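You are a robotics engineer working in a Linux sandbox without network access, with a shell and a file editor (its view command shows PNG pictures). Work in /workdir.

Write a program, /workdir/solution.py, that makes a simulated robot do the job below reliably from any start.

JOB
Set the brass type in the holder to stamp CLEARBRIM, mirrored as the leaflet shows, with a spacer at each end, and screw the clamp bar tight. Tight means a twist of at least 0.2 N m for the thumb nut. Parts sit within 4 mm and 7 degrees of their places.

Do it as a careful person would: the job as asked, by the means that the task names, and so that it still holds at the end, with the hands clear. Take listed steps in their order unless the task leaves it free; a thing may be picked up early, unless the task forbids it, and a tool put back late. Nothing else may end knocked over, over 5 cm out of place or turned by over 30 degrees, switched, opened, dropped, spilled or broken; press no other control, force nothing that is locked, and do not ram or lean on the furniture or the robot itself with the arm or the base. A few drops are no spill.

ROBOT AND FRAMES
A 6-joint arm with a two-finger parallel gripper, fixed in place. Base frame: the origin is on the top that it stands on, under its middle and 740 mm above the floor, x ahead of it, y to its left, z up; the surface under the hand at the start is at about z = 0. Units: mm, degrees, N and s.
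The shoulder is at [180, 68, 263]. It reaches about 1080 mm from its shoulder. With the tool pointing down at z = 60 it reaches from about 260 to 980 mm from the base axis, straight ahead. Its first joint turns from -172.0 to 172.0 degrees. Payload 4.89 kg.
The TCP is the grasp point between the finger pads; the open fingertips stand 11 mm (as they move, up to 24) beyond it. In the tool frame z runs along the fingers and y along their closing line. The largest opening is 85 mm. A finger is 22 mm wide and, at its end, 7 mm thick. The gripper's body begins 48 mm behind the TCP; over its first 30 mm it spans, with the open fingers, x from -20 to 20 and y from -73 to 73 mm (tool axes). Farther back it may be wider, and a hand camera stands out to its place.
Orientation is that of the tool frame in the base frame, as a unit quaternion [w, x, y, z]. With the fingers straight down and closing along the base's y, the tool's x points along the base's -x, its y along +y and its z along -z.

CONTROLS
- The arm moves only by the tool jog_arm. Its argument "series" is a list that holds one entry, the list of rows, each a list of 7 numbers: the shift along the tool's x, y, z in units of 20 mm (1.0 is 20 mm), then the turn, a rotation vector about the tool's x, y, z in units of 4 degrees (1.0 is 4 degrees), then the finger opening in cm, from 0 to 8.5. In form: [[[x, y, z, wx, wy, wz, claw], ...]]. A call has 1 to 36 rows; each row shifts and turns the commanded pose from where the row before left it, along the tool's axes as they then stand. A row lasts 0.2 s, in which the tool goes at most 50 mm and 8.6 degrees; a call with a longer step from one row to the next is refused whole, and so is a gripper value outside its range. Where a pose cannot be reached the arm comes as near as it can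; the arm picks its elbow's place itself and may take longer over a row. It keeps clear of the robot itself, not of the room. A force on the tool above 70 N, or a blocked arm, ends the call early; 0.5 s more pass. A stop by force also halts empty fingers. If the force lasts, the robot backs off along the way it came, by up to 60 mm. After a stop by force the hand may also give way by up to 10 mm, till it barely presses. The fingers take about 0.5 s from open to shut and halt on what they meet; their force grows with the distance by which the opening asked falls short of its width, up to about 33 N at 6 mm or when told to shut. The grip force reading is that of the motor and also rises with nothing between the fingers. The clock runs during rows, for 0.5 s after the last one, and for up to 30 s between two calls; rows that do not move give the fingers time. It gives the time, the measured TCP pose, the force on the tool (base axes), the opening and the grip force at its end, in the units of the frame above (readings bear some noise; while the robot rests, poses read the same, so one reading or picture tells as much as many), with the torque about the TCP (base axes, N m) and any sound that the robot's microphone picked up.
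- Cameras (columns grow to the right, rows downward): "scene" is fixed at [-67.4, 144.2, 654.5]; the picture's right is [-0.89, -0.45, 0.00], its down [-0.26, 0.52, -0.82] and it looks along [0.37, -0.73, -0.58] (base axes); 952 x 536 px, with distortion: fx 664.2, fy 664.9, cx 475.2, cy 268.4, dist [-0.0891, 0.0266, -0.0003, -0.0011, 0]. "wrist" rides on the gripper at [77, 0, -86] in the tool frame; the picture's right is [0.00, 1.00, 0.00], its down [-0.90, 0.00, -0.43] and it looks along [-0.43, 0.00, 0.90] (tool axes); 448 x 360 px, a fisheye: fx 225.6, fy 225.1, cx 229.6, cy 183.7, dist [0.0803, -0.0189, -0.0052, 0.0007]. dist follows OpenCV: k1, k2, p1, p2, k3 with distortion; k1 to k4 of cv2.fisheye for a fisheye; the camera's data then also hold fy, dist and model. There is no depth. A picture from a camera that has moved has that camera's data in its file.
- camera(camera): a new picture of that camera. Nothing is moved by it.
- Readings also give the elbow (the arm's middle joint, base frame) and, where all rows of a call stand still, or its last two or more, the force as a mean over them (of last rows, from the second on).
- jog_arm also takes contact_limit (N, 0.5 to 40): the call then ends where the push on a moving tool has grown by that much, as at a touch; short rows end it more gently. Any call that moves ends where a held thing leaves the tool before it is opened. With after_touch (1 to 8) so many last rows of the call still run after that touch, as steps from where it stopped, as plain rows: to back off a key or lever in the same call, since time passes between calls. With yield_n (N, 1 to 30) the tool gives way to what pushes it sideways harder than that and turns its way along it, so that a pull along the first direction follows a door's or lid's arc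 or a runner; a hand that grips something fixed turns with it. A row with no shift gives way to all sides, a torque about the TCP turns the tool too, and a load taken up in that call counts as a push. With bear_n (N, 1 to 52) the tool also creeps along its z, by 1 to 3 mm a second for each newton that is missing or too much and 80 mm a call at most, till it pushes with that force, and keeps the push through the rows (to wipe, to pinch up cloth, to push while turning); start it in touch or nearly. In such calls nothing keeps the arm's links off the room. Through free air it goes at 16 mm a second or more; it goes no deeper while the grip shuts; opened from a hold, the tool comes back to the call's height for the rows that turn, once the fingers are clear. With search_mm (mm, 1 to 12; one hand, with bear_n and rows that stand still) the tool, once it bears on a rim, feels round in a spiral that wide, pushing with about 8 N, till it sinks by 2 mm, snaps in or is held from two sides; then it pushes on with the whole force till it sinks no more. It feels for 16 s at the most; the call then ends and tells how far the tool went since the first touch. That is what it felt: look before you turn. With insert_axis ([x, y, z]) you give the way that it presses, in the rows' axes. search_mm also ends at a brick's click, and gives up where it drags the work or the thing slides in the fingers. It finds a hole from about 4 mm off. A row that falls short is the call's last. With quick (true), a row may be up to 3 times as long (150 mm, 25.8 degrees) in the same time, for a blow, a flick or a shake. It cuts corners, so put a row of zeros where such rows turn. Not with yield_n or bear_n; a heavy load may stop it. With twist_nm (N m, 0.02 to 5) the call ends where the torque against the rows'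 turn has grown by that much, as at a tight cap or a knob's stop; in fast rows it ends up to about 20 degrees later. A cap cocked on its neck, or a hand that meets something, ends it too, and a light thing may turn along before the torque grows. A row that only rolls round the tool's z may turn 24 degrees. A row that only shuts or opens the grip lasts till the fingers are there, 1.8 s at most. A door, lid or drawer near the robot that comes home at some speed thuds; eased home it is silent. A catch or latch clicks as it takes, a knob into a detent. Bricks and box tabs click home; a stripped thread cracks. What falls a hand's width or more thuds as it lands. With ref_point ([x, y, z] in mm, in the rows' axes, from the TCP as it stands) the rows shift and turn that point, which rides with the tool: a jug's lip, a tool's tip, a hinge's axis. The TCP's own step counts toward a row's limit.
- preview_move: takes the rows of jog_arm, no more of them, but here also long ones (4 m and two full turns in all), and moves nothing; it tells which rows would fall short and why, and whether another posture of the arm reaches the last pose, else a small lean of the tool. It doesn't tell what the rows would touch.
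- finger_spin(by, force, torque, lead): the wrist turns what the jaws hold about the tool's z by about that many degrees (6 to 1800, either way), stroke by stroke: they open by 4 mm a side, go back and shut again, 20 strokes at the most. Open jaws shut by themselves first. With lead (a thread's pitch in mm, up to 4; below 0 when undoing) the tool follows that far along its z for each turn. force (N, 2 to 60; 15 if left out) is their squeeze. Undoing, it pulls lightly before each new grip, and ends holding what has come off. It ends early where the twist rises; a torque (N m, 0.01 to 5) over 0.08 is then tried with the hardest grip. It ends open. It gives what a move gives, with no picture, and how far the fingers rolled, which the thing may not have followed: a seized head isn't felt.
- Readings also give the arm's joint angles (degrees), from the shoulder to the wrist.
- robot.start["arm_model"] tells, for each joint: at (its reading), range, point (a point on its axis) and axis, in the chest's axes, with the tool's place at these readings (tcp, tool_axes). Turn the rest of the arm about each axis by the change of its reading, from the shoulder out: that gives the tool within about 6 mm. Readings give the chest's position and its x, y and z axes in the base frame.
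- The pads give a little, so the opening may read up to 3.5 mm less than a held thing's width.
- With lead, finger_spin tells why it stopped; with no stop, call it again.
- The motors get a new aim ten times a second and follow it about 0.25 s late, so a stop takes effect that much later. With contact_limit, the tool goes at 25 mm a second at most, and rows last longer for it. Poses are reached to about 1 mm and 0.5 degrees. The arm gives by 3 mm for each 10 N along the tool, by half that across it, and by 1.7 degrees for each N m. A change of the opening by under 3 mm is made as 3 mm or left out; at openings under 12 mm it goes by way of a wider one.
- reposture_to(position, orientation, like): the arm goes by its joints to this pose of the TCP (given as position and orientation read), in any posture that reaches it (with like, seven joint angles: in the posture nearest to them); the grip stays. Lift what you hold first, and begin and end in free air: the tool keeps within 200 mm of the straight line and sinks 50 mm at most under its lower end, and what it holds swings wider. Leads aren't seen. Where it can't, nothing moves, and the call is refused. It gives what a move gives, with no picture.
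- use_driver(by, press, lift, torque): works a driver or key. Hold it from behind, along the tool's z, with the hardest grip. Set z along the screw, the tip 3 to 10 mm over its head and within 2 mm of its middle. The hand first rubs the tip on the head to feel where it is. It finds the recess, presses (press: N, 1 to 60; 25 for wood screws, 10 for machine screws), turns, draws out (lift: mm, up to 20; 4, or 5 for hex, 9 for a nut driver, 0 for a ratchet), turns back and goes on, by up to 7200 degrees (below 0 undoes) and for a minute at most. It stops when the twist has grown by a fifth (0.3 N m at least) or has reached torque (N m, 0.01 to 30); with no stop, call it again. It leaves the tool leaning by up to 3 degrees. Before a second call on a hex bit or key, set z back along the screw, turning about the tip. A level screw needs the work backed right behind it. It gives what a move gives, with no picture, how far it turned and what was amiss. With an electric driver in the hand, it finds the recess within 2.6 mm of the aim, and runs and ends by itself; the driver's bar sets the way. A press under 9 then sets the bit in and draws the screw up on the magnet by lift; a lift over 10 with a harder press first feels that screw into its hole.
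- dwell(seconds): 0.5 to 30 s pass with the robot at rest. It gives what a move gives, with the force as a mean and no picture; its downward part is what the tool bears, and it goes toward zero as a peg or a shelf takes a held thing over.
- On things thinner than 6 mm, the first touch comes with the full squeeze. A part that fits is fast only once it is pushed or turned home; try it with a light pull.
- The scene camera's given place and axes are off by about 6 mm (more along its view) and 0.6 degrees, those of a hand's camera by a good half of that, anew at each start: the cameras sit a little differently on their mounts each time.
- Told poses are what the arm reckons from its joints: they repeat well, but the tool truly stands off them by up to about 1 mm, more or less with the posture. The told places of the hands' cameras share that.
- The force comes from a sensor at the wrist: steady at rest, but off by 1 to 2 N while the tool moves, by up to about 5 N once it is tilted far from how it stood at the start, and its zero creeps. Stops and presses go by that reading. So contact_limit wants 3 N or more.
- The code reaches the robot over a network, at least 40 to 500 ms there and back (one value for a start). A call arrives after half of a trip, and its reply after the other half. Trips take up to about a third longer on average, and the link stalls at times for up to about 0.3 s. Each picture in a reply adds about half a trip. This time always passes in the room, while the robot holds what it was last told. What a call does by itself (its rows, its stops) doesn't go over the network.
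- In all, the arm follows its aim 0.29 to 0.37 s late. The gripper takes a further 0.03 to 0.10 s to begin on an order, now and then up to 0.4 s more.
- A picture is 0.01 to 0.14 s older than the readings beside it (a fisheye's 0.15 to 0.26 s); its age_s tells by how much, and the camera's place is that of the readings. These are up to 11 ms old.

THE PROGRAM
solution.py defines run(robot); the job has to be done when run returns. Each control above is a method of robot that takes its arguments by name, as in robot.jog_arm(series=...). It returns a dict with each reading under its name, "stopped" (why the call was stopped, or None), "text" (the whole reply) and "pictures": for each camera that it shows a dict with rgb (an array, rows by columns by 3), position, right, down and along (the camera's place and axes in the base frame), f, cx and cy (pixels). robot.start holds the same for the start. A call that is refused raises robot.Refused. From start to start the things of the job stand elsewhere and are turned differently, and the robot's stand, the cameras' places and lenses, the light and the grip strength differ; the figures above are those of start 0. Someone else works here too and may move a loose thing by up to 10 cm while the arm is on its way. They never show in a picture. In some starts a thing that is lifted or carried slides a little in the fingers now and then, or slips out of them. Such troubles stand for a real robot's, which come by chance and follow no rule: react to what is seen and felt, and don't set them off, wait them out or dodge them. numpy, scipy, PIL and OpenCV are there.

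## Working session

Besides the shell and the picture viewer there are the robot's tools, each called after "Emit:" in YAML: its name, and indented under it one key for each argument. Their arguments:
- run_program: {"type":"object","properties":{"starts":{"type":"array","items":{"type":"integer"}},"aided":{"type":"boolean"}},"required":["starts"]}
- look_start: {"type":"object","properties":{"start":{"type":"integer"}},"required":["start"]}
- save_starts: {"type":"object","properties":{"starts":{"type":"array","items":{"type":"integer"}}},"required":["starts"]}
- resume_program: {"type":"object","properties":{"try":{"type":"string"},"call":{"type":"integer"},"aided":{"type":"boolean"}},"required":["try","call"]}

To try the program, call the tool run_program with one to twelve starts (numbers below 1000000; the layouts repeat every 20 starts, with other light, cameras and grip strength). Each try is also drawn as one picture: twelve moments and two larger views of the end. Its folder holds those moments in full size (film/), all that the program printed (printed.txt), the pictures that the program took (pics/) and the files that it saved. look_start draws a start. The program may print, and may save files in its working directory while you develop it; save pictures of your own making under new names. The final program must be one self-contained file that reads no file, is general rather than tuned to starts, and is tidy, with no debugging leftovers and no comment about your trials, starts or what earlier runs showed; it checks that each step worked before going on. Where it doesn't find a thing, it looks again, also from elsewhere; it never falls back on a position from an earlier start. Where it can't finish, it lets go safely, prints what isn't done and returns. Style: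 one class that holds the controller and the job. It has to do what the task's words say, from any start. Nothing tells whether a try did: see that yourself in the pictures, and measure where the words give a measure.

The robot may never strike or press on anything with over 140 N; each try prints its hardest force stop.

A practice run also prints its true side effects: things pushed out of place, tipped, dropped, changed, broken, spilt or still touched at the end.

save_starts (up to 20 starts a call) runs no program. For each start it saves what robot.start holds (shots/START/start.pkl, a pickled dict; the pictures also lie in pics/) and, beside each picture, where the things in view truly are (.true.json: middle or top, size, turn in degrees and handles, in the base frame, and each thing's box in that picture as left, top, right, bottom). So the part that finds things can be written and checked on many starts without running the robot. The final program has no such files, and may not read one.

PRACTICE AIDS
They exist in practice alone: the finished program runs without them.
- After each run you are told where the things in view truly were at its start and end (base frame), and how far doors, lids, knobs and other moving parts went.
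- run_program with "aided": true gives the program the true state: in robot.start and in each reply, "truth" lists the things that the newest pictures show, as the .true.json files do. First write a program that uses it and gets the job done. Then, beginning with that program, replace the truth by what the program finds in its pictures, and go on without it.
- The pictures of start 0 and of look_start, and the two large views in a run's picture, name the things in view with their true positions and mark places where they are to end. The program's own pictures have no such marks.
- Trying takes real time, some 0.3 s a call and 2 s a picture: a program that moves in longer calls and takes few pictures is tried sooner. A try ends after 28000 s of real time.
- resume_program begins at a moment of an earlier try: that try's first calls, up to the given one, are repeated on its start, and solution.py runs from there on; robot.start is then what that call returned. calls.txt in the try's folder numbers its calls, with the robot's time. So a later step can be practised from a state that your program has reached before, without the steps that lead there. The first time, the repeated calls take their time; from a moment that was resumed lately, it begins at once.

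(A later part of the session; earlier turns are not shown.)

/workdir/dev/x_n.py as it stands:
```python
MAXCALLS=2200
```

```bash
cd /workdir/dev; cat p3_arm.py
```

```text
class Typesetter:
    """Drives the arm and does the job."""

    def __init__(self, robot):
        self.robot = robot
        self.accept(robot.start)
        self.aim, self.aim_axes, self.gap = self.tip, self.axes, min(robot.start["finger_gap"], 85.0)
        model = robot.start["arm_model"]
        self.hub = np.array(robot.start["chest position"]) + model["point"][0]
        self.arm_offset = float(np.dot(np.subtract(model["tcp"], model["point"][0]), model["axis"][1]))
        self.lens_axes = self.axes.T @ read_picture(robot.start["pictures"]["wrist"]).axes
        self.lens_at, self.lens_bias, self.mount = LENS_AT, np.zeros(3), np.zeros(6)
        self.holder = None
        self.cards = np.full(201, 300.0)
        self.things, self.places = [], []
        self.held = self.lost = None
        self.blocked, self.top_way = [], UP

    # ------------------------------------------------------------ motion

    def accept(self, reply):
        w, x, y, z = reply["orientation"]
        self.reply = reply
        self.axes = Rotation.from_quat([x, y, z, w]).as_matrix()
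        self.tip = np.array(reply["position"], float) + TIP * self.axes[:, 2]
        return reply

    def heading(self, tip):
        """Direction of the arm's plane for this tip."""
        x, y = tip[:2] - self.hub[:2]
        return math.degrees(math.atan2(y, x) - math.asin(self.arm_offset / max(math.hypot(x, y), 200)))

    def wrist_angle(self, tip, yaw):
        return wrap(self.heading(tip) - yaw + 180)

    def overturn(self, tip, yaw):
        """What has to be added to this yaw to bring it within the wrist's range."""
        wrist = self.wrist_angle(tip, yaw)
        return wrist - np.clip(wrist, -WRIST_RANGE, WRIST_RANGE)

    def hand_axes(self, tip, yaw, lean=0.0):
        """Axes nearest to this yaw that the wrist allows, with the wrist leaning towards the middle of the bench."""
        axes = pointing_down(yaw + self.overturn(tip, yaw))
        if not lean:
            return axes
        about = np.cross(UP, to_base(self.holder, [0, -150, 0]) - tip)
        return turn(lean * about / (np.linalg.norm(about) + 1e-6)) @ axes

    def rows(self, start, end, stride, sweep=8.0):
        """Rows along a straight line between two (tip, axes); the hand turns the way that the wrist allows."""
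        (origin, first), (tip, axes) = start, end
        swing = wrap(self.heading(tip) - self.heading(origin))
        swing -= self.wrist_angle(tip, yaw_of(axes)) - self.wrist_angle(origin, yaw_of(first))
        tilt = turn_between(first, spin(-swing) @ axes)
        count = math.ceil(max(np.linalg.norm(tip - origin) / stride, (abs(swing) + np.linalg.norm(tilt)) / sweep, 1))
        frames = [spin(swing * i / count) @ first @ turn(tilt * i / count) for i in range(count + 1)]
        places = [origin + (tip - origin) * i / count - TIP * frames[i][:, 2] for i in range(count + 1)]
        return [[*((places[i + 1] - places[i]) @ frames[i] / 20).tolist(),
                 *(turn_between(frames[i], frames[i + 1]) / 4).tolist(), self.gap / 10] for i in range(count)]

    def headroom(self, tip, axes, span, gap, without=None):
        """How far the hand and the wrist's housings are above what stands under them."""
        wrist = tip - WRIST_BACK * axes[:, 2]
        across = spin(self.heading(wrist))[:, 1]
        link = wrist + WRIST_LINK * unit(np.cross(across, axes[:, 2]))
        housings = np.array([wrist, link, link - 1.3 * WRIST_LINK * across])[:, None] + WRIST_RADIUS * (grid(1, 1, 1).reshape(-1, 3) - UP)
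        points = np.vstack([tip + hand_points(span, gap) @ axes.T, *housings])
        return np.min(points[:, 2] - self.tops(points, without))

    def move(self, tip, axes=None, stride=40.0, touch=None):
        """Moves the tip; with touch, only till it meets that force. Tells whether it was stopped."""
        tip, axes = np.array(tip, float), self.aim_axes if axes is None else axes
        rows = self.rows((self.aim, self.aim_axes), (tip, axes), stride)
        options = {} if touch is None else {"contact_limit": touch}
        for first in range(0, len(rows), 36):
            stopped = self.accept(self.robot.jog_arm(series=[rows[first:first + 36]], **options))["stopped"]
            if stopped or "short by" in self.reply["text"]:
                break
        far = np.linalg.norm(tip - self.aim) > 30
        trust = 1.0 if stopped or np.linalg.norm(self.tip - tip) > 3 else 0.4 if far else 0.0
        self.aim = tip + trust * (self.tip - tip)
        self.aim_axes = axes @ turn(trust * turn_between(axes, self.axes))
        if self.held and (self.reply["finger_gap"] < 8 or "left the tool" in (stopped or "")):
            raise RuntimeError(f"the {self.held.kind} slipped in the fingers")
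        return bool(stopped)

    def ahead(self, step):
        """The aim shifted along the holder's axes."""
        return self.aim + spin(self.holder[3]) @ step

    def feel(self, tip):
        """Creeps towards a tip and tells whether something is in the way; a stop counts when it comes twice at one place."""
        for _ in range(6):
            before = self.tip
            if not self.move(tip, stride=0.5, touch=3):
                return False
            if math.dist(before, self.tip) < 0.8:
                break
        return True

    def lower_to(self, height):
        """Goes straight down; tells whether something is in the way."""
        tip = [*self.aim[:2], height]
        return self.move(tip, stride=3, touch=5) and self.feel(tip)

    def open_to(self, gap):
        self.gap = float(gap)
        self.move(self.aim)
        return self.reply["finger_gap"]

    def route(self, tip, axes, level):
        """Stops that lead up, across and down. The hand swings round neither near the cards nor while it leans far over."""
        level = max(level, tip[2])
        leaving, arriving = [([*self.aim[:2], level], self.aim_axes)], [([*tip[:2], level], axes)]
        far = np.linalg.norm(turn_between(self.aim_axes, axes)) > 20 or math.dist(self.aim[:2], tip[:2]) > 100
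        for way in (leaving, arriving) if far and self.holder is not None else ():
            end, facing = way[0]
            x, y, _ = to_local(self.holder, end)
            inward = [*to_base(self.holder, [np.clip(x, -210, 210), min(y, 30), 0])[:2], level]
            leaning = facing[2, 0] > 0.6
            if y > 60 or leaning and math.dist(end, inward) > 1:
                way.append((inward, facing))
            if leaning:
                way.append((inward, pointing_down(yaw_of(facing), 30)))
        stops = leaving[int(self.aim[2] > level - 4):] + arriving[::-1] + [(tip, axes)] * int(level - tip[2] > 0.5)
        return [(np.array(stop, float), facing) for stop, facing in stops]

    def reaches(self, tip, axes, level=HOVER):
        poses = [(self.aim, self.aim_axes), *self.route(tip, axes, level)]
        rows = [row for start, end in zip(poses, poses[1:]) for row in self.rows(start, end, 80, 25)]
        return "would fall short" not in self.robot.preview_move(series=[rows[:36]])

    def travel(self, tip, axes, stride=40.0, level=HOVER):
        for stop, facing in self.route(tip, axes, level):
            if self.move(stop, facing, stride):
                raise RuntimeError("the arm met something on its way")

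    def touch_down(self, height, play=2.5):
        """Lowers the tip till it meets what should stop it at this height; gives how much higher that was."""
        early = self.aim[2] > height + 3.5 and self.lower_to(height + 3)
        return self.tip[2] - height if early or self.feel([*self.aim[:2], height - play]) else -math.inf

    # ------------------------------------------------------------ looking

    def raw_look(self):
        view = read_picture(self.robot.camera(camera="wrist")["pictures"]["wrist"])
        return changed(view, gap=self.reply["finger_gap"], told_tip=self.tip, told_axes=self.axes)

    def calibrated(self, view, mount=None):
        origin, tool = view.origin - self.lens_bias, view.axes @ self.lens_axes.T
        view = changed(view, origin=origin, tool=tool, tip=origin + tool @ (TIP * UP - self.lens_at))
        return remounted(view, self.mount if mount is None else mount)

    def look(self):
        return self.calibrated(self.raw_look())

    def go_look(self, x, y, height, side):
        """Takes the camera over a place in the holder's frame, on the given side of the tip."""
        yaw = self.holder[3] + side
        tip = to_base(self.holder, [x, y, height]) - LENS_AT[0] * spin(yaw)[:, 0]
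        choices = [self.hand_axes(tip, yaw, lean) for lean in (0, 7, 14)]
        self.travel(tip, next((axes for axes in choices[:-1] if self.reaches(tip, axes)), choices[-1]))

    def find_holder(self):
        """Finds the holder roughly from afar and confirms it with the wrist camera."""
        high = max(self.aim[2], 300.0)
        self.move([*self.aim[:2], high])
        self.open_to(40)
        scene = read_picture(self.robot.start["pictures"]["scene"])
        middle = scene.origin - scene.axes[:, 2] * scene.origin[2] / scene.axes[2, 2]
        for swing in (0, 30, -30, 15):
            if swing:
                out = middle[:2] - self.hub[:2]
                aside = spin(swing) @ np.array([*out * 480 / np.linalg.norm(out), 0]) + [*self.hub[:2], high]
                self.travel(aside, pointing_down(self.heading(aside) + 180))
                scene = read_picture(self.robot.camera(camera="scene")["pictures"]["scene"])
            score, pose = max((search_holder(view, middle, 700, 4, range(0, 360, 4)) for view in (scene, self.look())),
                              key=lambda found: found[0])
            if score < 0.62:
                continue
            over = to_base(pose, [0, 20, high])
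            self.travel(over, self.hand_axes(over, pose[3] - 90))
            score, pose = search_holder(self.look(), pose, 260, 2, pose[3] + np.array([*range(-6, 7), *range(174, 187)]))
            if score > 0.7:
                self.holder = pose
                return
        raise RuntimeError("the holder was not found")

    def calibrate(self):
        """Finds the holder's exact pose together with how the wrist camera sits on its mount."""
        shots = []
        for station in ((0, -10, 130, -90), (-125, -25, HOVER, -90), (125, -25, HOVER, -90),
                        (125, 25, HOVER, 90), (-125, 25, HOVER, 90), (0, 10, 130, 90)):
            self.go_look(*station)
            shots.append(self.raw_look())
        self.fit_lens(shots)
        self.fit_mount(shots)
        self.open_to(14)
        over = to_base(self.holder, [0, -24, HOVER])
        self.travel(over, self.hand_axes(over, self.holder[3] + 90))
        higher = self.touch_down(self.holder[2] + PLATE_TOP, 4)
        self.move(over)
        self.open_to(40)
        self.holder[2] += higher if abs(higher) < 3 else 0
        if self.fit_mount(shots) < 0.6:
            raise RuntimeError("the holder's edges were not made out")
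        for shot in shots:
            self.notice(self.calibrated(shot))

    def fit_lens(self, shots):
        """The told camera place is the told hand's plus a fixed part and a bias in the base frame."""
        self.lens_axes = Rotation.from_matrix([shot.told_axes.T @ shot.axes for shot in shots]).mean().as_matrix()
        terms = [np.hstack([shot.axes @ self.lens_axes.T, np.eye(3)]) for shot in shots]
        offsets = [shot.origin - shot.told_tip + TIP * shot.told_axes[:, 2] - term[:, :3] @ LENS_AT
                   for shot, term in zip(shots, terms)]
        both = np.linalg.lstsq(np.vstack([*terms, 0.1 * np.eye(6)]), np.concatenate([*offsets, np.zeros(6)]))[0]
        self.lens_at, self.lens_bias = LENS_AT + both[:3], both[3:]

    def fit_mount(self, shots):
        outline = OUTLINE["holder"]
        poses = [align([self.calibrated(shot)], outline, self.holder, 16, (-1, 0, 1)) for shot in shots]
        for reach in (5, 5, 4, 2.5, 1.5):
            edges = [find_edges(self.calibrated(shot), outline, pose, reach) for shot, pose in zip(shots, poses)]

            def errors(values):
                pose = np.array([*values[:2], self.holder[2], values[2]])
                misses = [edge_errors(self.calibrated(shot, values[3:]), found, pose) for shot, found in zip(shots, edges)]
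                return np.concatenate([*misses, values[3:] * np.repeat([0.1, 1.0], 3)])

            result = least_squares(errors, [*self.holder[[0, 1, 3]], *self.mount], loss="cauchy", f_scale=0.25 * reach)
            self.holder[[0, 1, 3]], self.mount = result.x[:3], result.x[3:]
            poses = [self.holder] * len(shots)
        return agreement(result.fun[:-6], edges)

    # ------------------------------------------------------------ what lies where

    def card_at(self, x):
        return self.cards[np.clip(np.rint(np.asarray(x) / 5).astype(int) + 100, 0, 200)]

    def forget(self, thing):
        self.things = [other for other in self.things if other is not thing]

    def filled_at(self, point):
        return any(place.filled and place.kind != "bar" and math.dist(place.pose[:2], point[:2]) < 12 for place in self.places)

    def notice(self, view):
        """Takes what a view shows into the list of loose things."""
        self.cards = np.minimum(self.cards, card_front(view, self.holder))
        for thing in self.things:
            top = to_base(thing.pose, grid(3, 3, 3, SIZE[thing.kind][2] - 2))
            if thing.kind != "bar" and in_sight(view, top).all() and is_bench(view, top).mean() > 0.5:
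                self.forget(thing)
        for thing in scan(view, self.holder, upright_guesses):
            x, y, _ = to_local(self.holder, thing.pose[:3])
            if y < self.card_at(x) + 5 and not self.filled_at(thing.pose):
                self.things = [old for old in self.things if old.kind == "bar" or math.dist(old.pose[:2], thing.pose[:2]) > 11]
                self.things.append(changed(thing, view=view))

    def solids(self):
        """The kinds and corners of all that is known to stand here."""
        solids = [(thing.kind, corners_of(body_of(thing))) for thing in self.things + [p for p in self.places if p.filled]]
        blocks = [("plate", 0, 0, *PLATE_HALF, 0),
                  ("wall", 0, (SLOT_BACK + WALL_BACK) / 2, WALL_END, (WALL_BACK - SLOT_BACK) / 2, WALL_TOP)]
        for side in (-1, 1):
            blocks += [("wall", side * (SLOT_END + WALL_END) / 2, 9, (WALL_END - SLOT_END) / 2, 11, WALL_TOP),
                       ("nut", side * STUD_X, STUD_Y, 2.8, 2.8, STUD_TOP)]
        for kind, x, y, half_x, half_y, z in blocks:
            corners = itertools.product((x - half_x, x + half_x), (y - half_y, y + half_y), (PLATE_TOP, z))
            solids.append((kind, to_base(self.holder, list(corners))))
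        return solids

    def tops(self, points, without=None):
        """The height of what stands at the points."""
        local = to_local(self.holder, points)
        top = np.maximum(holder_top(local), (local[..., 1] - self.card_at(local[..., 0])) / CARD_SLOPE) + self.holder[2]
        for thing in self.things + [place for place in self.places if place.filled]:
            width, depth, height = SIZE[thing.kind]
            local = to_local(thing.pose, points)
            if thing is not without:
                inside = within(local, width / 2, -depth / 2, depth / 2)
                inside &= thing.kind != "nut" or np.hypot(local[..., 0], local[..., 1]) < width / 2
                top = np.where(inside, np.maximum(top, thing.pose[2] + height), top)
        return top
```

```bash
cd /workdir/dev; sed -n 1,290p p4_job.py
```

```text
    def loose(self, kind):
        return [thing for thing in self.things if thing.kind == kind]

    def survey(self):
        self.open_to(40)
        for x, y, side in STATIONS:
            self.go_look(x, y, 130, side)
            self.notice(self.look())
        self.lose("bar", to_base(self.holder, [0, -100, 0]))

    def find(self, kind, near):
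        """The nearest loose thing of this kind."""
        if not self.loose(kind):
            self.lose(kind, near)
            self.retrieve()
        return min(self.loose(kind), key=lambda thing: math.dist(thing.pose[:2], near[:2]))

    # ------------------------------------------------------------ lost and tumbled things

    def lose(self, kind, near, shift=False):
        """Notes that a thing has to be looked for; with shift, it is to be moved to a free spot however it stands."""
        self.lost = Record(kind=kind, near=np.array(near[:3]), shift=shift)
        self.things = [thing for thing in self.things if thing.kind != kind
                       or kind != "bar" and math.dist(thing.pose[:2], near[:2]) > 20]

    def retrieve(self):
        """Looks for the lost thing and handles it till it stands upright.

        A lying spacer looks alike from both ends; its top is taken to point the way that it was laid down.
        """
        for _ in range(9):
            kind, near = self.lost.kind, self.lost.near
            body = self.hunt(kind, near)
            if body is None:
                self.lost = None
                raise RuntimeError(f"the missing {kind} was not found")
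            if kind == "spacer" and body.axes[:2, 2] @ self.top_way[:2] < 0:
                body.axes = spin(180) @ body.axes
            shift = self.lost.shift and math.dist(body.middle[:2], near[:2]) < 25
            known = any(math.dist(body_of(thing).middle, body.middle) < 4 for thing in self.loose(kind))
            if known and not shift and not rolls_left(kind, body.axes[2]) and abs(body.axes[2, 2]) > 0.99:
                self.lost = None
                return
            self.lose(kind, body.middle, shift)
            grip = self.choose_roll(body) if len(self.blocked) < 3 else None
            if grip is None:
                self.drag(body)
            else:
                self.lift(body, grip)
                self.put_aside()
        raise RuntimeError(f"the {kind} was not stood up")

    def hunt(self, kind, near):
        """Looks over the bench, nearest first, for a body of this kind that is not known yet."""
        x, y, _ = to_local(self.holder, near)
        others = STATIONS + [(x, y, -90) for x in (-200, 200) for y in (30, -110, -300)] + BACK_STATIONS
        if kind == "bar":
            others = [(x, y, -90) for x in (-130, 130) for y in (-220, -60)]
        stations = [(np.clip(x, -300, 300), np.clip(y - 30, -300, 20), -90)] + sorted(others, key=lambda at: math.dist(at[:2], (x, y)))
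        tried = [thing.pose for thing in self.loose(kind)]
        self.open_to(40)
        for x, y, side in stations:
            self.go_look(x, y, 280 if kind == "bar" else 130, side)
            for middle in sorted(self.candidates(self.look(), kind), key=lambda middle: math.dist(middle, near)):
                if all(math.dist(middle[:2], old[:2]) > 15 for old in tried):
                    tried.append(middle)
                    body = self.examine_bar(middle) if kind == "bar" else self.examine(kind, middle)
                    if body:
                        return body
        return None

    def candidates(self, view, kind):
        """The middles of all that may be a thing of this kind in the view, in any attitude."""
        if kind == "bar":
            score, pose = search_bar(view, self.holder)
            return [pose[:3] + 6 * UP] if score > 0.4 else []
        self.notice(view)
        middles = [body_of(thing).middle for thing in self.loose(kind)]
        if kind == "spacer":
            strays = [body_of(thing).middle for thing in scan(view, self.holder, tipped_spacer_guesses)]
        else:
            marks = stains(view, kind, [*(view.origin - 40 * view.tool[:, 0])[:2], 16], 200, 1.2, self.solids())
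            strays = [marks.points[blob].mean(0) for blob in marks.blobs if 90 < blob.sum() < 1500]
        for middle in strays:
            x, y, _ = to_local(self.holder, middle)
            if abs(x) < 480 and -380 < y < self.card_at(x) + 10 and not self.filled_at(middle):
                middles.append(middle)
        return middles

    def views_round(self, middle, height):
        """Slanting views of a place from up to eight sides."""
        views = []
        for side, aside in itertools.product((-90, -45, 0, 45, -135, 180, 135, 90), (105, -105)):
            yaw = self.holder[3] + side
            tip = to_base([*middle[:2], 0, yaw], [-67, aside, height])
            axes = self.hand_axes(tip, yaw)
            if len(views) < 8 and self.headroom(tip, axes, 40, 40) > 15 and self.reaches(tip, axes, height):
                self.travel(tip, axes, level=height)
                views.append(self.look())
        return views

    def examine(self, kind, middle):
        """The body of this kind that lies at a place, if any."""
        views = self.views_round(middle, 66)
        for view in views:
            self.notice(view)
        there = [thing for thing in self.things if thing.kind != "bar" and math.dist(thing.pose[:2], middle[:2]) < 12]
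        if len(views) < 2 or any(thing.kind != kind and thing.kind in STROKES for thing in there):
            return None
        everything, self.things = self.things, [thing for thing in self.things if all(thing is not other for other in there)]
        if kind in STROKES:
            fits = [fit_letter(views, kind, thing.pose, 1.0) for thing in there if thing.kind == kind]
            upright = [body_of(Record(kind=kind, pose=pose)) for pose, score in fits if score > 0.85]
            body = upright[0] if upright else fit_body(views, kind, middle, self.solids(), self.tops)
        else:
            body = fit_level(views, kind, middle, self.tops) or (fit_nut(views, middle, self.tops) if kind == "nut" else None)
        self.things = everything
        return body

    def examine_bar(self, middle):
        """The bar's body at a place, if it is there; flat on the bench it is listed as a loose thing too."""
        self.go_look(*to_local(self.holder, middle)[:2] - [0, 50], 150, -90)
        view = self.look()
        pose = align([view], OUTLINE["bar"], search_bar(view, self.holder)[1], 12, range(-3, 4))
        pose, score = fit_thing([view], "bar", pose)
        if score > 0.5 and self.tops(to_base(pose, grid(145, 10, 5))).max() < self.holder[2] + 1:
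            self.things.append(Record(kind="bar", pose=pose, view=view))
            return body_of(self.things[-1])
        return fit_body(self.views_round(middle, 110), "bar", middle + 14 * UP, self.solids(), self.tops)

    def rolls(self, body):
        """Ways to close on two upright sides of a body and pitch the hand till one of its faces is level."""
        spins = range(0, 180, 15) if body.kind == "nut" else [0]
        for spun, across, side in itertools.product(spins, range(3), (1, -1)):
            closing = side * (body.axes @ spin(spun))[:, across]
            if abs(closing[2]) > 0.6 or SIZE[body.kind][across] > 30 or spun and across:
                continue
            yaw = math.degrees(math.atan2(closing[0], -closing[1]))
            ahead, level, _ = pointing_down(yaw).T
            squared = Rotation.align_vectors(level, closing)[0].as_matrix() @ body.axes @ spin(spun)
            halves = np.minimum(np.divide(SIZE[body.kind], 2), 12 if body.kind != "nut" else [1, 1, 6.5] if across < 2 else 7)
            halves[across] = 0
            contact = body.middle + halves * np.array(list(itertools.product(np.linspace(-1, 1, 6), repeat=3))) @ squared.T
            for face, pitch in itertools.product([*np.eye(3), *-np.eye(3)], range(PITCH_RANGE[0], PITCH_RANGE[1] + 1, 15)):
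                end = pitch + math.degrees(math.atan2(squared @ face @ ahead, squared @ face @ UP))
                if not face[across] and PITCH_RANGE[0] - 12 < end < PITCH_RANGE[1] + 12:
                    yield Record(kind=body.kind, span=SIZE[body.kind][across], yaw=yaw, pitch=pitch, contact=contact,
                                 width=np.ptp(corners_of(body) @ level) if body.kind != "bar" else SIZE["bar"][across],
                                 end=np.clip(end, *PITCH_RANGE), height=abs(face) @ SIZE[body.kind],
                                 cost=10 * rolls_left(body.kind, face) + 8 * abs(closing[2]) + (abs(pitch) + abs(end)) / 60)

    def choose_roll(self, body):
        """The grip that is clear of all around, within reach, and lets the body be set down on its best face."""
        grips = []
        for roll in self.rolls(body):
            axes, hand = pointing_down(roll.yaw, roll.pitch), pointing_down(0, roll.end)
            options = []
            failed = [old.gap for old in self.blocked if math.dist(old.tip, body.middle) < 20 and abs(wrap(old.yaw - roll.yaw, 180)) < 30]
            for play, along in itertools.product((12, 6), range(-8, 9, 2)):
                gap = round(roll.width + play)
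                level = body.middle + along * spin(roll.yaw)[:, 0]
                room, lowest = self.headroom(level, axes, roll.span, gap), np.min(hand_points(roll.span, gap) @ hand[2])
                for rise in np.arange(max(1.2 - room, -9), 10, 1.5):
                    tip = level + rise * UP
                    hold = hand @ ((tip - body.middle) @ axes) + roll.height / 2 * UP
                    x, _, z = ((roll.contact - tip) @ axes).T
                    covered = np.mean((abs(x) < FINGER_HALF - 1) & (z < -1.5))
                    if hold[2] + lowest > 1 and covered > 0.25:
                        cost = roll.cost + 8 * failed.count(gap) + 8 * len(failed) - 6 * min(covered, 0.65) - 0.4 * min(room + rise, hold[2] + lowest, 3) - play / 6
                        options.append(changed(roll, cost=cost, tip=tip, axes=axes, gap=gap, hold=hold, hand=hand))
            grips += sorted(options, key=lambda grip: grip.cost)[:1]
        for grip in sorted(grips, key=lambda grip: grip.cost)[:40]:
            if self.reaches(grip.tip - 2 * UP, grip.axes, self.level_over(body)):
                return grip
        return None

    @staticmethod
    def level_over(body):
        return max(corners_of(body)[:, 2].max() + 25, HOVER + 10)

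    def way_out(self, body):
        """The short step that gives the fingers the most room round a body and runs it into the least."""
        sides = [np.linspace(-size / 2, size / 2, int(size / 4) + 2) for size in SIZE[body.kind]]
        flesh = body.middle + np.array(list(itertools.product(*sides))) @ body.axes.T
        steps = [spin(yaw)[:, 0] for yaw in range(0, 360, 15)]
        around, low = body.middle + np.multiply.outer((16, 22, 28, 34), steps), flesh[:, 2].min() + 2

        def drawback(step):
            path = flesh + np.multiply.outer((0.3, 0.6, 1), step)[:, None]
            stuck = np.mean(holder_top(to_local(self.holder, path)) + self.holder[2] > low)
            return 20 * stuck + np.mean(self.tops(path) > low) + 3 * np.mean(self.tops(around + step) > low)

        return min(np.multiply(18, steps), key=drawback)

    def drag(self, body):
        """Presses the shut fingers on a body and draws it out of a tight spot."""
        step, level = self.way_out(body), self.level_over(body)
        top = np.array([*body.middle[:2], corners_of(body)[:, 2].max()]) + step / 6
        hands = [self.hand_axes(top, yaw) for yaw in range(0, 360, 20)]
        hands.sort(key=lambda axes: -min(self.headroom(top + part * step, axes, 0, 0) for part in (0, 0.5, 1)))
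        axes = next((axes for axes in hands if self.reaches(top, axes, level)), None)
        if axes is None:
            raise RuntimeError(f"the {body.kind} is out of reach")
        self.travel([*top[:2], level], axes, level=level)
        self.open_to(0)
        if self.touch_down(top[2], top[2] - body.middle[2]) < 4:
            self.move(self.aim - 2 * UP, stride=1)
            self.move(self.aim + step, stride=2, touch=20)
        self.move([*self.aim[:2], level], stride=10)
        self.blocked = []

    def lift(self, body, grip):
        """Takes a body in any attitude into the hand."""
        level = self.level_over(body)
        self.travel([*grip.tip[:2], level], grip.axes, level=level)
        self.open_to(grip.gap)
        self.blocked.append(grip)
        self.lower_to(grip.tip[2])
        if math.dist(self.tip, grip.tip) > 3.5:
            raise RuntimeError(f"the fingers did not get round the {body.kind}")
        grip.span = self.open_to(0)
        if grip.span < 9:
            raise RuntimeError(f"the fingers closed beside the {body.kind}")
        self.held, self.lost, self.blocked = changed(grip, top_way=body.axes[:, 2] @ grip.axes), None, []
        self.move(self.aim + 6 * UP, stride=3)
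        self.move([*self.aim[:2], level + 10 * (body.kind == "bar")], stride=15)

    def put_aside(self):
        """Sets the thing in the hand down on a free spot in front of the holder, to be looked at again there."""
        held = self.held
        half_x, half_y = (155, 20) if held.kind == "bar" else (20, 20)
        around = grid(half_x + 25, half_y + 25, 5)
        under = within(around, half_x, -half_y, half_y)

        def drawback(spot):
            taken = self.tops(to_base([*spot, self.holder[3]], around)) > self.holder[2] + 1
            return 1000 * taken[under].any() + 3000 * taken.mean() + math.dist(spot[:2], self.aim[:2])

        spots = sorted(to_base(self.holder, grid(160, 90, 30).reshape(-1, 3) - [0, 190, 0]), key=drawback)
        for spot, turned in itertools.product(spots[:30], (0, 180) if held.kind == "bar" else (135, -135, 165, -165, 105, -105)):
            pose = np.array([*spot, turned + (self.holder[3] if held.kind == "bar" else self.heading(spot) - yaw_of(held.hand))])
            tip, axes = to_base(pose, held.hold), spin(pose[3]) @ held.hand
            clear = self.headroom(tip + 3 * UP, axes, held.span, held.span + 6) > 2 and not self.overturn(tip, yaw_of(axes))
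            if clear and self.reaches(tip, axes, tip[2] + CARRY):
                break
        self.touch_down(self.carry(pose, CARRY), 8)
        self.top_way = self.axes @ held.top_way
        self.release()
        self.lose(held.kind, spot)

    # ------------------------------------------------------------ taking and putting down

    def choose_grip(self, thing, goal):
        """The best grip from above that is clear of all around, within reach, and suits the goal; None without one.

        A type goes in with the fingers' edge just short of its right side, where its neighbour will be.
        """
        kind, grips = thing.kind, []
        width, span, _ = SIZE[kind]
        usual, highest = dict(bar=(7.0, 7.5), nut=(4.0, 5.0), spacer=(11.5, 13.0)).get(kind, (11.5, 16.0))
        shifts = dict(bar=(28, 40, 14, 0), nut=(0,)).get(kind, (width / 2 - FINGER_HALF - 1,))
        for (order, shift), turned, extra in itertools.product(enumerate(shifts), (0, 180), range(0, 360, SYMMETRY[kind])):
            pose = thing.pose + [0, 0, 0, extra]
            yaw = pose[3] + turned
            foot = to_base(pose, [-shift if kind == "bar" and turned else shift, 0, 0])
            if self.overturn(foot, yaw) or abs(self.wrist_angle(goal, goal[3] + turned)) > WRIST_RANGE - 6:
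                continue
            rise = max(0.8 - self.headroom(foot, pointing_down(yaw), span, span + 7, thing), usual)
            swing = abs(self.wrist_angle(foot, yaw) - self.wrist_angle(self.aim, yaw_of(self.aim_axes)))
            if rise <= highest:
                grips.append(Record(kind=kind, pose=pose, turned=turned, tip=foot + rise * UP, axes=pointing_down(yaw),
                                    span=span, top_way=-UP, cost=0.5 * rise + 0.1 * order + swing / 100))
        for grip in sorted(grips, key=lambda grip: grip.cost)[:2]:
            if self.reaches(grip.tip - 2 * UP, grip.axes, max(HOVER, CARRY + grip.tip[2] - grip.pose[2]) + 3):
                return grip
        return None

    def look_at(self, thing):
        """Looks from where the hand is, and forgets the thing unless it is seen again, be it dimly in the hand's shade."""
        view = self.look()
        self.notice(view)
        self.forget(thing)
        if not any(math.dist(other.pose[:2], thing.pose[:2]) < 11 for other in self.loose(thing.kind)):
            guess = thing.pose if thing.kind in STROKES else align([view], OUTLINE[thing.kind], thing.pose, 4)
            pose, score = fit_thing([view], thing.kind, guess)
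            if score > (0.7 if thing.kind in STROKES else 0.55) and math.dist(pose[:2], thing.pose[:2]) < 5:
                self.things.append(Record(kind=thing.kind, pose=pose, view=view))

    def take(self, place):
```

```bash
cd /workdir/dev; sed -n 291,600p p4_job.py
```

```text
        """Picks up a loose thing for this place, after moving it to a free spot if it has no fit grip where it stands."""
        near = place.pose
        for _ in range(10):
            thing = self.find(place.kind, near)
            near, grip = thing.pose, self.choose_grip(thing, place.pose)
            if grip is None:
                self.lose(thing.kind, thing.pose, shift=True)
                self.retrieve()
                continue
            above = np.array([*grip.tip[:2], max(HOVER, thing.pose[2] + 40)])
            if thing.view.told_tip is self.tip and math.dist(self.tip, above) < 16:
                return self.grasp(thing, grip, above)
            self.open_to(40)
            self.travel(above, grip.axes)
            self.look_at(thing)
        raise RuntimeError(f"the {place.kind} was not picked up")

    def grasp(self, thing, grip, above):
        self.gap = grip.span + 7
        self.move(above, grip.axes)
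        self.lose(thing.kind, thing.pose, shift=True)
        if self.lower_to(grip.tip[2]) or math.dist(self.tip, grip.tip) > 2:
            raise RuntimeError(f"the fingers did not get round the {thing.kind}")
        if abs(self.open_to(0) - grip.span) > (2.8 if thing.kind == "nut" else 1.2):
            raise RuntimeError(f"the fingers did not close squarely on the {thing.kind}")
        view = self.look()
        pose, score = fit_thing([view], grip.kind, [*grip.pose[:3], yaw_of(view.tool) - grip.turned])
        ahead = unit(np.cross(UP, view.tool[:, 1]))
        squared = np.column_stack([ahead, -view.tool[:, 1], np.cross(view.tool[:, 1], ahead)]) @ spin(-grip.turned)
        hold = view.tip - pose[:3]
        hold -= (hold @ view.tool[:, 1]) * view.tool[:, 1]
        self.held = changed(grip, view=view, pose=pose, score=score, hold=hold @ squared, hand=squared.T @ view.tool)
        self.lost = None
        self.move(self.aim + 6 * UP, stride=3)

    def check_hold(self):
        """Makes sure that the thing in the hand still sits as it was gripped; what goes on a stud has less play."""
        held = self.held
        pose, score = fit_thing([changed(held.view, rgb=self.look().rgb)], held.kind, held.pose)
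        play = 1.3 if held.kind in ("bar", "nut") else 3.0
        if abs((pose[:3] - held.pose[:3]) @ held.view.tool[:, 0]) > play or score < 0.4 * held.score:
            raise RuntimeError(f"the {held.kind} slid in the fingers")

    def carry(self, pose, height):
        """Takes the thing in the hand to above this pose; gives the height of the tip with the thing set down there."""
        tip = to_base(pose, self.held.hold)
        level = height + self.holder[2] + self.held.hold[2]
        axes = spin(pose[3]) @ self.held.hand
        if self.held.kind == "bar":
            level = max(level + 12, self.aim[2])
            for facing in (self.aim_axes, axes) if np.linalg.norm(turn_between(self.aim_axes, axes)) > 15 else ():
                self.travel([*to_base(self.holder, [0, -130, 0])[:2], level], facing, 25, level)
        self.travel([*tip[:2], level], axes, 25, level)
        return tip[2]

    def release(self):
        span, self.held = self.held.span, None
        self.open_to(span + 6)
        self.move([*self.aim[:2], max(HOVER, self.aim[2] + 25)], stride=15)
        self.open_to(40)

    # ------------------------------------------------------------ the job

    def list_places(self):
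        """The places in the leaflet's order: the row from the right, then the bar and the two nuts."""
        places, edge = [], SLOT_END
        for kind in ("spacer", *WORD, "spacer"):
            places.append((kind, [edge - SIZE[kind][0] / 2, SLOT_BACK - SIZE[kind][1] / 2, SLOT_FLOOR]))
            edge -= SIZE[kind][0]
        places.append(("bar", [0, STUD_Y, PLATE_TOP]))
        places += [("nut", [side * STUD_X, STUD_Y, PLATE_TOP + SIZE["bar"][2]]) for side in (1, -1)]
        self.places = [Record(kind=kind, pose=np.array([*to_base(self.holder, at), self.holder[3]]), filled=False, started=False)
                       for kind, at in places]

    def beside(self, place, step):
        return np.array([*to_base(place.pose, step), place.pose[3]])

    def set_piece(self, place):
        """Brings a type or spacer into the slot from the front and slides it against the back wall and its neighbour."""
        last = place is self.places[len(WORD) + 1]
        self.take(place)
        self.carry(self.beside(place, [-4, -75, 0]), CARRY_LOW if to_local(self.holder, self.aim)[1] < -60 else CARRY)
        self.check_hold()
        floor = self.carry(self.beside(place, [-4, -1.5, 0]), CARRY_LOW)
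        self.check_hold()
        if last:
            if not self.feel(self.ahead([8.5, 0, 0])):
                raise RuntimeError("the last letter was not felt")
            self.move(self.ahead([-1.0, 0, 0]))
        if abs(self.touch_down(floor)) > 2:
            raise RuntimeError(f"the {place.kind} did not reach the slot's floor")
        self.move(self.ahead([0, 0, 0.6]))
        self.feel(self.ahead([0, 5, 0]))
        self.move(self.ahead([0, -0.6, 0]))
        self.feel(self.ahead([3 if last else 8.5, 0, 0]))
        self.move(self.ahead([-0.1, 0.7, -0.5]))
        self.release()
        self.confirm(place)

    def sits(self, view, place):
        """Whether the view shows the right thing, the right way round, in this place."""
        pose, score = fit_thing([view], place.kind, place.pose)
        turned = abs(pose[3] - place.pose[3]) * (place.kind != "nut")
        return score > (0.86 if place.kind in STROKES else 0.5) and math.dist(pose[:2], place.pose[:2]) < 2.6 and turned < 4

    def shows(self, place):
        """Checks a place from where the hand is and, failing that, from two other sides."""
        x, y, _ = to_local(self.holder, place.pose[:3])
        for station in (None, (x, y - 15, 100, -90), (x + 30, y + 15, 100, 90)):
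            if station:
                self.go_look(*station)
            if self.sits(self.look(), place):
                return True
        return False

    def confirm(self, place):
        place.filled = self.shows(place)
        if not place.filled:
            place.started = False
            self.lose(place.kind, place.pose, shift=True)
            raise RuntimeError(f"the {place.kind} does not sit in its place")

    def first_amiss(self, places):
        self.go_look(0, -10, 100, -90)
        view = self.look()
        return next((place for place in places if place.filled and not self.sits(view, place) and not self.shows(place)), None)

    def check_row(self, row):
        """Checks the pieces set so far; where one is amiss, it and those left of it come out again."""
        amiss = self.first_amiss(row)
        for place in row[::-1] if amiss else []:
            if place.filled:
                place.filled = False
                self.lose(place.kind, place.pose, shift=True)
                self.retrieve()
            if place is amiss:
                raise RuntimeError(f"the {place.kind} in the row had moved")

    def start_bar(self, place):
        """Lowers the bar onto both studs, as far as the fingers can go beside the type, and lets it slide down."""
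        self.take(place)
        self.carry(self.beside(place, [0, -0.5, 0]), CARRY)
        self.check_hold()
        over, deepest = self.aim, self.holder[2] + SLOT_FLOOR + SIZE["M"][2] + 3
        for step in ((0, 0), (0, -0.9), (0.9, -0.3), (-0.9, -0.3), (0, 0.9)):
            self.move([*(over + spin(self.holder[3]) @ [*step, 0])[:2], self.aim[2]])
            self.touch_down(deepest, 2)
            if self.tip[2] - self.held.hold[2] < self.holder[2] + STUD_TOP - 1.5:
                break
            self.move(self.aim + 3 * UP, stride=3)
        else:
            raise RuntimeError("the bar did not go over the studs")
        self.release()
        place.started = True

    def press_bar(self, place):
        """Presses the bar down near each end till both ends are felt to lie on the plate."""
        top, seated = place.pose[2] + SIZE["bar"][2], 0
        self.open_to(14)
        for side in (1, -1) * 4:
            over = to_base(place.pose, [side * 90, -4, HOVER - PLATE_TOP])
            self.travel(over, self.hand_axes(over, self.holder[3] - 90))
            seated = seated + 1 if abs(self.touch_down(top)) < 1.2 else 0
            if seated == 2:
                break
            if not seated:
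                self.move([*self.aim[:2], max(top, self.aim[2] - 8)], stride=0.6, touch=12)
        self.move(over)
        self.open_to(40)
        self.confirm(place)

    def start_nut(self, place):
        """Puts a nut over the end of its stud and lets go of it."""
        self.take(place)
        thread = self.carry(place.pose, CARRY) + THREAD
        self.check_hold()
        if self.touch_down(thread) > 2:
            self.accept(self.robot.jog_arm(series=[[[0] * 7] * 5], bear_n=4, search_mm=3))
            self.aim, self.aim_axes = self.tip, self.axes
        if abs(self.tip[2] - thread) > 2:
            raise RuntimeError("the nut did not go onto the stud")
        self.held, place.started = None, True
        self.open_to(36)

    def twist(self, degrees, torque, lead):
        """Turns what stands between the fingers; tells whether the wrist felt that torque."""
        reply = self.accept(self.robot.finger_spin(by=degrees, force=15, torque=torque, lead=lead))
        self.aim, self.aim_axes, self.gap = self.tip, self.axes, 36.0
        return "torque asked" in (reply["stopped"] or "")

    def nut_height(self, place):
        """Feels how far the nut on this stud stands above its seat, and leaves the open fingers round it."""
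        self.travel([*place.pose[:2], HOVER + 10], self.hand_axes(place.pose, place.pose[3] + 180))
        self.open_to(14)
        top = place.pose[2] + SIZE["nut"][2]
        higher = self.touch_down(top + THREAD, THREAD + 2.5) + THREAD
        self.move(self.aim + 4 * UP)
        self.open_to(38)
        if not -2 < higher < THREAD + 2 or self.lower_to(place.pose[2] + higher + 4.5):
            place.started = False
            self.lose("nut", place.pose, shift=True)
            raise RuntimeError("the nut is not on its stud")
        return higher

    def screw_down(self, place):
        """Runs a started nut down its stud till it lies on the bar and bears more than the twist asked for."""
        tight = False
        for spare in (0.05, 0.05, 0.05, 0.05, 0.04, 0.03, 0.02, 0.02, 0.0):
            higher = self.nut_height(place)
            if tight and higher < 1.2:
                break
            tight = self.twist(900.0, TIGHT + spare, 1.0)
        else:
            raise RuntimeError("the nut is not tight")
        self.twist(60.0, TIGHT + 0.1, 1.0)
        self.move([*self.aim[:2], HOVER + 10], stride=15)
        self.confirm(place)

    def advance(self):
        """Does what is left of the job."""
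        if not self.places:
            self.find_holder()
            self.calibrate()
            self.list_places()
            self.survey()
        *row, bar, right, left = self.places
        if self.lost and self.lost.kind == "bar" and row[-1].filled and self.shows(bar):
            self.lost, bar.started = None, True
        if self.lost:
            self.retrieve()
        if not bar.started:
            if row[0].filled:
                self.check_row(row)
            for place in row:
                if not place.filled:
                    self.set_piece(place)
            self.check_row(row)
            self.start_bar(bar)
        if not bar.filled:
            self.press_bar(bar)
        for place in (right, left):
            if not place.started:
                self.start_nut(place)
            if not place.filled:
                self.screw_down(place)
        amiss = self.first_amiss(self.places)
        if amiss:
            amiss.filled = False

    def let_go(self):
        """Sets down what the hand holds and gets the hand free."""
        if self.held and self.accept(self.robot.dwell(seconds=0.6))["finger_gap"] > 8:
            self.move([*self.aim[:2], max(self.aim[2], CARRY + self.held.hold[2])], stride=10)
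            self.put_aside()
        if self.held:
            self.lose(self.held.kind, self.tip)
            self.held = None
        if self.gap < 25:
            self.open_to(max(self.reply["finger_gap"] + 6, 25))
        self.move([*self.aim[:2], max(self.aim[2], HOVER)], stride=10)

    def succeeds(self, step):
        try:
            step()
        except (RuntimeError, ValueError, self.robot.Refused) as error:
            print(f"Mishap: {error}")
            return False
        return True

    def work(self):
        """Does the job; after a mishap, frees the hand and goes on from how things stand."""
        for _ in range(MISHAPS):
            if self.succeeds(self.let_go) and self.succeeds(self.advance):
                break
        else:
            self.succeeds(self.let_go)
        undone = [place.kind for place in self.places if not place.filled] if self.places else ["every part"]
        print(f"Not done, not in its place or not tight: {', '.join(undone)}." if undone else f"{WORD} is set and clamped.")


def run(robot):
    Typesetter(robot).work()
```

```bash
cd /workdir/dev; for f in p1_head.py p2_scan.py p2b_body.py p3_arm.py p4_job.py; do awk -v f=$f 'length>120 {print f":"NR": "length}' $f; done | tr '\n' ' '; echo; python3 -m pyflakes --version 2>&1 | head -1; ./build.sh x_n.py; python3 - <<'E'
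import ast,re
s=open('/workdir/dev/sol.py').read()
t=ast.parse(s)
names=[n.name for n in ast.walk(t) if isinstance(n,ast.FunctionDef)]
for n in t.body:
    if isinstance(n,ast.Assign):
        for x in ast.walk(n.targets[0]):
            if isinstance(x,ast.Name): names.append(x.id)
for n in names:
    if len(re.findall(r'\b'+n+r'\b',s))<2: print('unused',n)
# unused locals
for f in ast.walk(t):
    if isinstance(f,ast.FunctionDef):
        st={x.id for x in ast.walk(f) if isinstance(x,ast.Name) and isinstance(x.ctx,ast.Store)}|{a.arg for a in f.args.args}
        ld={x.id for x in ast.walk(f) if isinstance(x,ast.Name) and isinstance(x.ctx,ast.Load)}
        u=st-ld-{'_','self'}
        if u: print(f.name,u)
E
cat lg.sh; cat wrap.py
```

```text
p1_head.py:51: 123 p1_head.py:258: 126 p1_head.py:267: 123 p1_head.py:344: 122 p2_scan.py:73: 122 p2_scan.py:140: 123 p2_scan.py:149: 128 p2_scan.py:163: 121 p2_scan.py:171: 133 p2b_body.py:11: 129 p2b_body.py:18: 125 p2b_body.py:56: 121 p2b_body.py:82: 123 p2b_body.py:113: 130 p2b_body.py:126: 124 p2b_body.py:138: 129 p2b_body.py:151: 133 p2b_body.py:157: 127 p2b_body.py:185: 124 p2b_body.py:190: 126 p3_arm.py:68: 138 p3_arm.py:94: 125 p3_arm.py:114: 124 p3_arm.py:185: 121 p3_arm.py:229: 123 p3_arm.py:246: 127 p3_arm.py:258: 127 p3_arm.py:263: 123 p4_job.py:60: 135 p4_job.py:111: 125 p4_job.py:117: 126 p4_job.py:142: 126 p4_job.py:144: 123 p4_job.py:145: 123 p4_job.py:151: 124 p4_job.py:159: 138 p4_job.py:170: 164 p4_job.py:241: 129 p4_job.py:242: 129 p4_job.py:244: 124 p4_job.py:263: 123 p4_job.py:280: 123 p4_job.py:291: 122 p4_job.py:362: 129 p4_job.py:369: 121 p4_job.py:394: 124 p4_job.py:416: 127 p4_job.py:568: 124 
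python3.13: No module named pyflakes
unused run
unused __init__
#!/bin/bash
grep -E '^(!!|  truth|Trace|\w+Error|< (examine|choose_roll|nut_height|twist|hunt None)|> (drag|start_|press_|set_piece))' /workdir/runs/$1/log.txt | cut -c1-${2:-150}


# ======== development wrapper ========
def run(robot):
    import pickle, traceback, time as _t
    np.set_printoptions(suppress=True, precision=2, linewidth=200)
    logf = open('log.txt', 'w'); calls = []; views = []; TRUTH = []
    def log(*a): __import__('builtins').print(*a, file=logf, flush=True)
    def print_(*a): log('!!', *a); print_.real(*a)
    import builtins; print_.real = builtins.print; globals()['print'] = print_
    class Proxy:
        start = robot.start; Refused = robot.Refused
        def __getattr__(s, name):
            def call(**kw):
                if len(calls) > globals().get('MAXCALLS', 1500): raise TimeoutError('call budget')
                r = getattr(robot, name)(**kw); calls.append(name)
                if name == 'camera' and r.get('truth'): TRUTH[:] = r['truth']
                if name == 'preview_move': log('   #%d preview' % len(calls), r['text'][:60])
                elif name != 'camera' and 'position' in r:
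                    log('   #%d %s%s t=%.0f' % (len(calls), name, {k: v for k, v in kw.items() if k != 'series'} or '', r['time']), r['position'], 'F', r['ft_force'], 'Tz', r['torque'][2], 'gap', r['finger_gap'], (r['stopped'] or '')[:70],
                        {k: r[k] for k in r if k not in ('stopped', 'text', 'time', 'position', 'orientation', 'ft_force', 'torque', 'finger_gap', 'gripper_force', 'joint angles', 'elbow', 'chest position', 'chest axes', 'truth', 'pictures', 'mean force', "joints allow a turn about the tool's z of")} or '')
                return r
            return call
    def short(v):
        if isinstance(v, Record) and hasattr(v, 'rgb'): return 'V'
        if isinstance(v, Record) and hasattr(v, 'middle'): return '<%s %s up %s>' % (v.kind, v.middle, v.axes[2])
        if isinstance(v, Record): return '<%s>' % ' '.join(short(getattr(v, k)) for k in ('kind', 'pose', 'middle', 'score', 'turned', 'tip', 'yaw', 'pitch', 'end', 'gap', 'hold', 'cost') if hasattr(v, k))
        if isinstance(v, (list, tuple)): return '[' + ' '.join(short(x) for x in v) + ']'
        if isinstance(v, np.ndarray): return str(v) if v.ndim == 1 else 'M'
        if isinstance(v, float): return '%.2f' % v
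        return str(v)
    quiet = ('succeeds ahead accept heading wrist_angle lean_needed hand_axes rows reaches shift move open_to travel risen_axes calibrated look raw_look persist shows confirm overturn forget go_look card_at tops loose fills beside accept notice fit_lens route headroom filled_at solids rolls sits feel lower_to ' + globals().get('QUIET', '')).split()
    def trace(name, f):
        def g(self, *a, **k):
            log('>', name, short(a), k or '')
            r = f(self, *a, **k)
            log('<', name, short(r), short(self.held.hold) if name == 'grasp' else '')
            if name in ('examine', 'examine_bar'):
                for t in TRUTH:
                    if 'centre' in t and math.dist(t['centre'][:2], a[-1][:2]) < 30: log('  truth', t['name'], t['centre'], t['yaw'], 'tilt', t.get('tilt'), t.get('foot_top_z'))
            return r
        return g
    for name, f in list(vars(Typesetter).items()):
        if callable(f) and not name.startswith('__') and name not in quiet and not isinstance(f, staticmethod): setattr(Typesetter, name, trace(name, f))
    raw = Typesetter.raw_look
    def raw_look(self):
        v = raw(self); views.append(dict(vars(v), rgb=v.rgb.astype(np.uint8), call=len(calls))); log('   #%d view %d' % (len(calls), len(views) - 1)); return v
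    Typesetter.raw_look = raw_look
    if globals().get('RESUME'):
        job = Typesetter.__new__(Typesetter); vars(job).update(pickle.load(open(RESUME, 'rb'))); job.robot = Proxy(); ENTRY_ = 'work'
        job.accept(robot.start); vars(job).setdefault('top_way', UP)
    else: job = Typesetter(Proxy())
    lg = Typesetter.let_go
    def let_go(self):
        pickle.dump({k: v for k, v in vars(self).items() if k != 'robot'}, open('state_%d.pkl' % len(calls), 'wb')); lg(self)
    Typesetter.let_go = let_go
    globals()['LOG'] = log
    try:
        getattr(job, globals().get('ENTRY', 'work'))()
    except Exception:
        log(traceback.format_exc()); print(traceback.format_exc()[-200:])
    log('holder', job.holder, 'mount', job.mount, 'bias', job.lens_bias, 'at', job.lens_at, 'cpu', _t.process_time())
    pickle.dump(dict(views=views, truth=robot.start.get('truth'), state={k: getattr(job, k) for k in ('holder', 'mount', 'lens_bias', 'lens_at', 'lens_axes', 'cards')}), open('rec.pkl', 'wb'))
```

```bash
cd /workdir; for r in 100 101 102 103 104 105 106 107 116 117 118 119; do echo "$r: $(wc -l < runs/030_start$r/calls.txt) calls; $(tail -1 runs/030_start$r/calls.txt | cut -c1-60); $(grep -c Mishap runs/030_start$r/printed.txt)"; done; cat runs/030_start116/printed.txt | head -20
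```

```text
100: 560 calls; 560 1316.0 s camera; 0
101: 567 calls; 567 1169.9 s camera; 0
102: 777 calls; 777 1593.2 s camera; 2
103: 562 calls; 562 1393.1 s camera; 0
104: 650 calls; 650 1434.1 s camera; 0
105: 918 calls; 918 1711.2 s camera; 3
106: 732 calls; 732 1519.5 s camera; 0
107: 675 calls; 675 1582.7 s camera; 0
116: 937 calls; 937 1988.4 s camera; 2
117: 639 calls; 639 1533.2 s camera; 0
118: 797 calls; 797 1695.3 s camera; 2
119: 560 calls; 560 1209.5 s camera; 0
Mishap: the fingers closed beside the C
Mishap: the C slipped in the fingers
CLEARBRIM is set and clamped.
```

```bash
cd /workdir/dev; for r in 116 104 106 107 117; do echo "== $r"; grep -E '^(!!|> (hunt|drag|lift|put_aside|lose|set_piece|start_|press_|screw_))' ../runs/030_start$r/log.txt | cut -c1-70 | grep -v -E '^> (set_piece|start_|press_|screw_)' | grep -v "^> lose" | head -20; done
```

```text
== 116
> hunt [bar [549.75 -80.58   0.  ]] 
> hunt [spacer [ 366.63 -161.59    0.  ]] 
> lift [<spacer [ 366.69 -161.82    9.69] up [0. 0. 1.]> <spacer [ 364
> put_aside [] 
> hunt [spacer [399.74 -20.6    0.  ]] 
> hunt [C [328.04 -38.19   0.  ]] 
> lift [<C [328.95 -38.5   12.33] up [0. 0. 1.]> <C [327.91 -36.79   7
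!! Mishap: the fingers closed beside the C
> hunt [C [328.95 -38.5   12.33]] 
> hunt [C [255.3 -40.2   0. ]] 
> lift [<C [255.59 -40.62  12.16] up [0. 0. 1.]> <C [248.45 -44.24  12
!! Mishap: the C slipped in the fingers
> hunt [C [248.13 -44.33  64.29]] 
> lift [<C [285.97 -88.04  11.81] up [-0.05  0.02 -1.  ]> <C [284.03 -
> put_aside [] 
> hunt [C [399.74 -20.6    0.  ]] 
> lift [<C [303.48  65.79  11.32] up [-0.04  0.99 -0.09]> <C [305.48  
> put_aside [] 
> hunt [C [399.74 -20.6    0.  ]] 
!! CLEARBRIM is set and clamped.
== 104
> hunt [bar [ 31.18 600.24   0.3 ]] 
> hunt [nut [277.46 581.46   0.3 ]] 
> lift [<nut [277.34 581.76   7.09] up [0. 0. 1.]> <nut [269.53 580.04
> put_aside [] 
> hunt [nut [ 31.16 570.24   0.3 ]] 
!! CLEARBRIM is set and clamped.
== 106
> hunt [bar [ 331.63 -515.89    0.1 ]] 
> hunt [spacer [  71.86 -345.62    0.1 ]] 
> lift [<spacer [  71.97 -345.91    9.72] up [0. 0. 1.]> <spacer [  70
> put_aside [] 
> hunt [spacer [ 246.79 -431.03    0.1 ]] 
> hunt [A [ 388.37 -886.92    0.1 ]] 
> lift [<A [ 388.93 -886.62   12.55] up [0. 0. 1.]> <A [ 388.66 -888.6
> put_aside [] 
> hunt [A [ 501.33 -558.35    0.1 ]] 
!! CLEARBRIM is set and clamped.
== 107
> hunt [bar [ 180.91 -549.85    0.3 ]] 
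> hunt [nut [ 154.13 -233.39    0.3 ]] 
> lift [<nut [ 154.42 -233.43    6.8 ] up [0. 0. 1.]> <nut [ 148.1  -2
> put_aside [] 
> hunt [nut [ 150.99 -399.83    0.3 ]] 
!! CLEARBRIM is set and clamped.
== 117
> hunt [bar [600.25 -80.83   0.1 ]] 
> hunt [R [479.2  -74.45   0.1 ]] 
> lift [<R [479.62 -74.14  12.41] up [0. 0. 1.]> <R [479.62 -74.14   4
> put_aside [] 
> hunt [R [450.25 -80.77   0.1 ]] 
!! CLEARBRIM is set and clamped.
```

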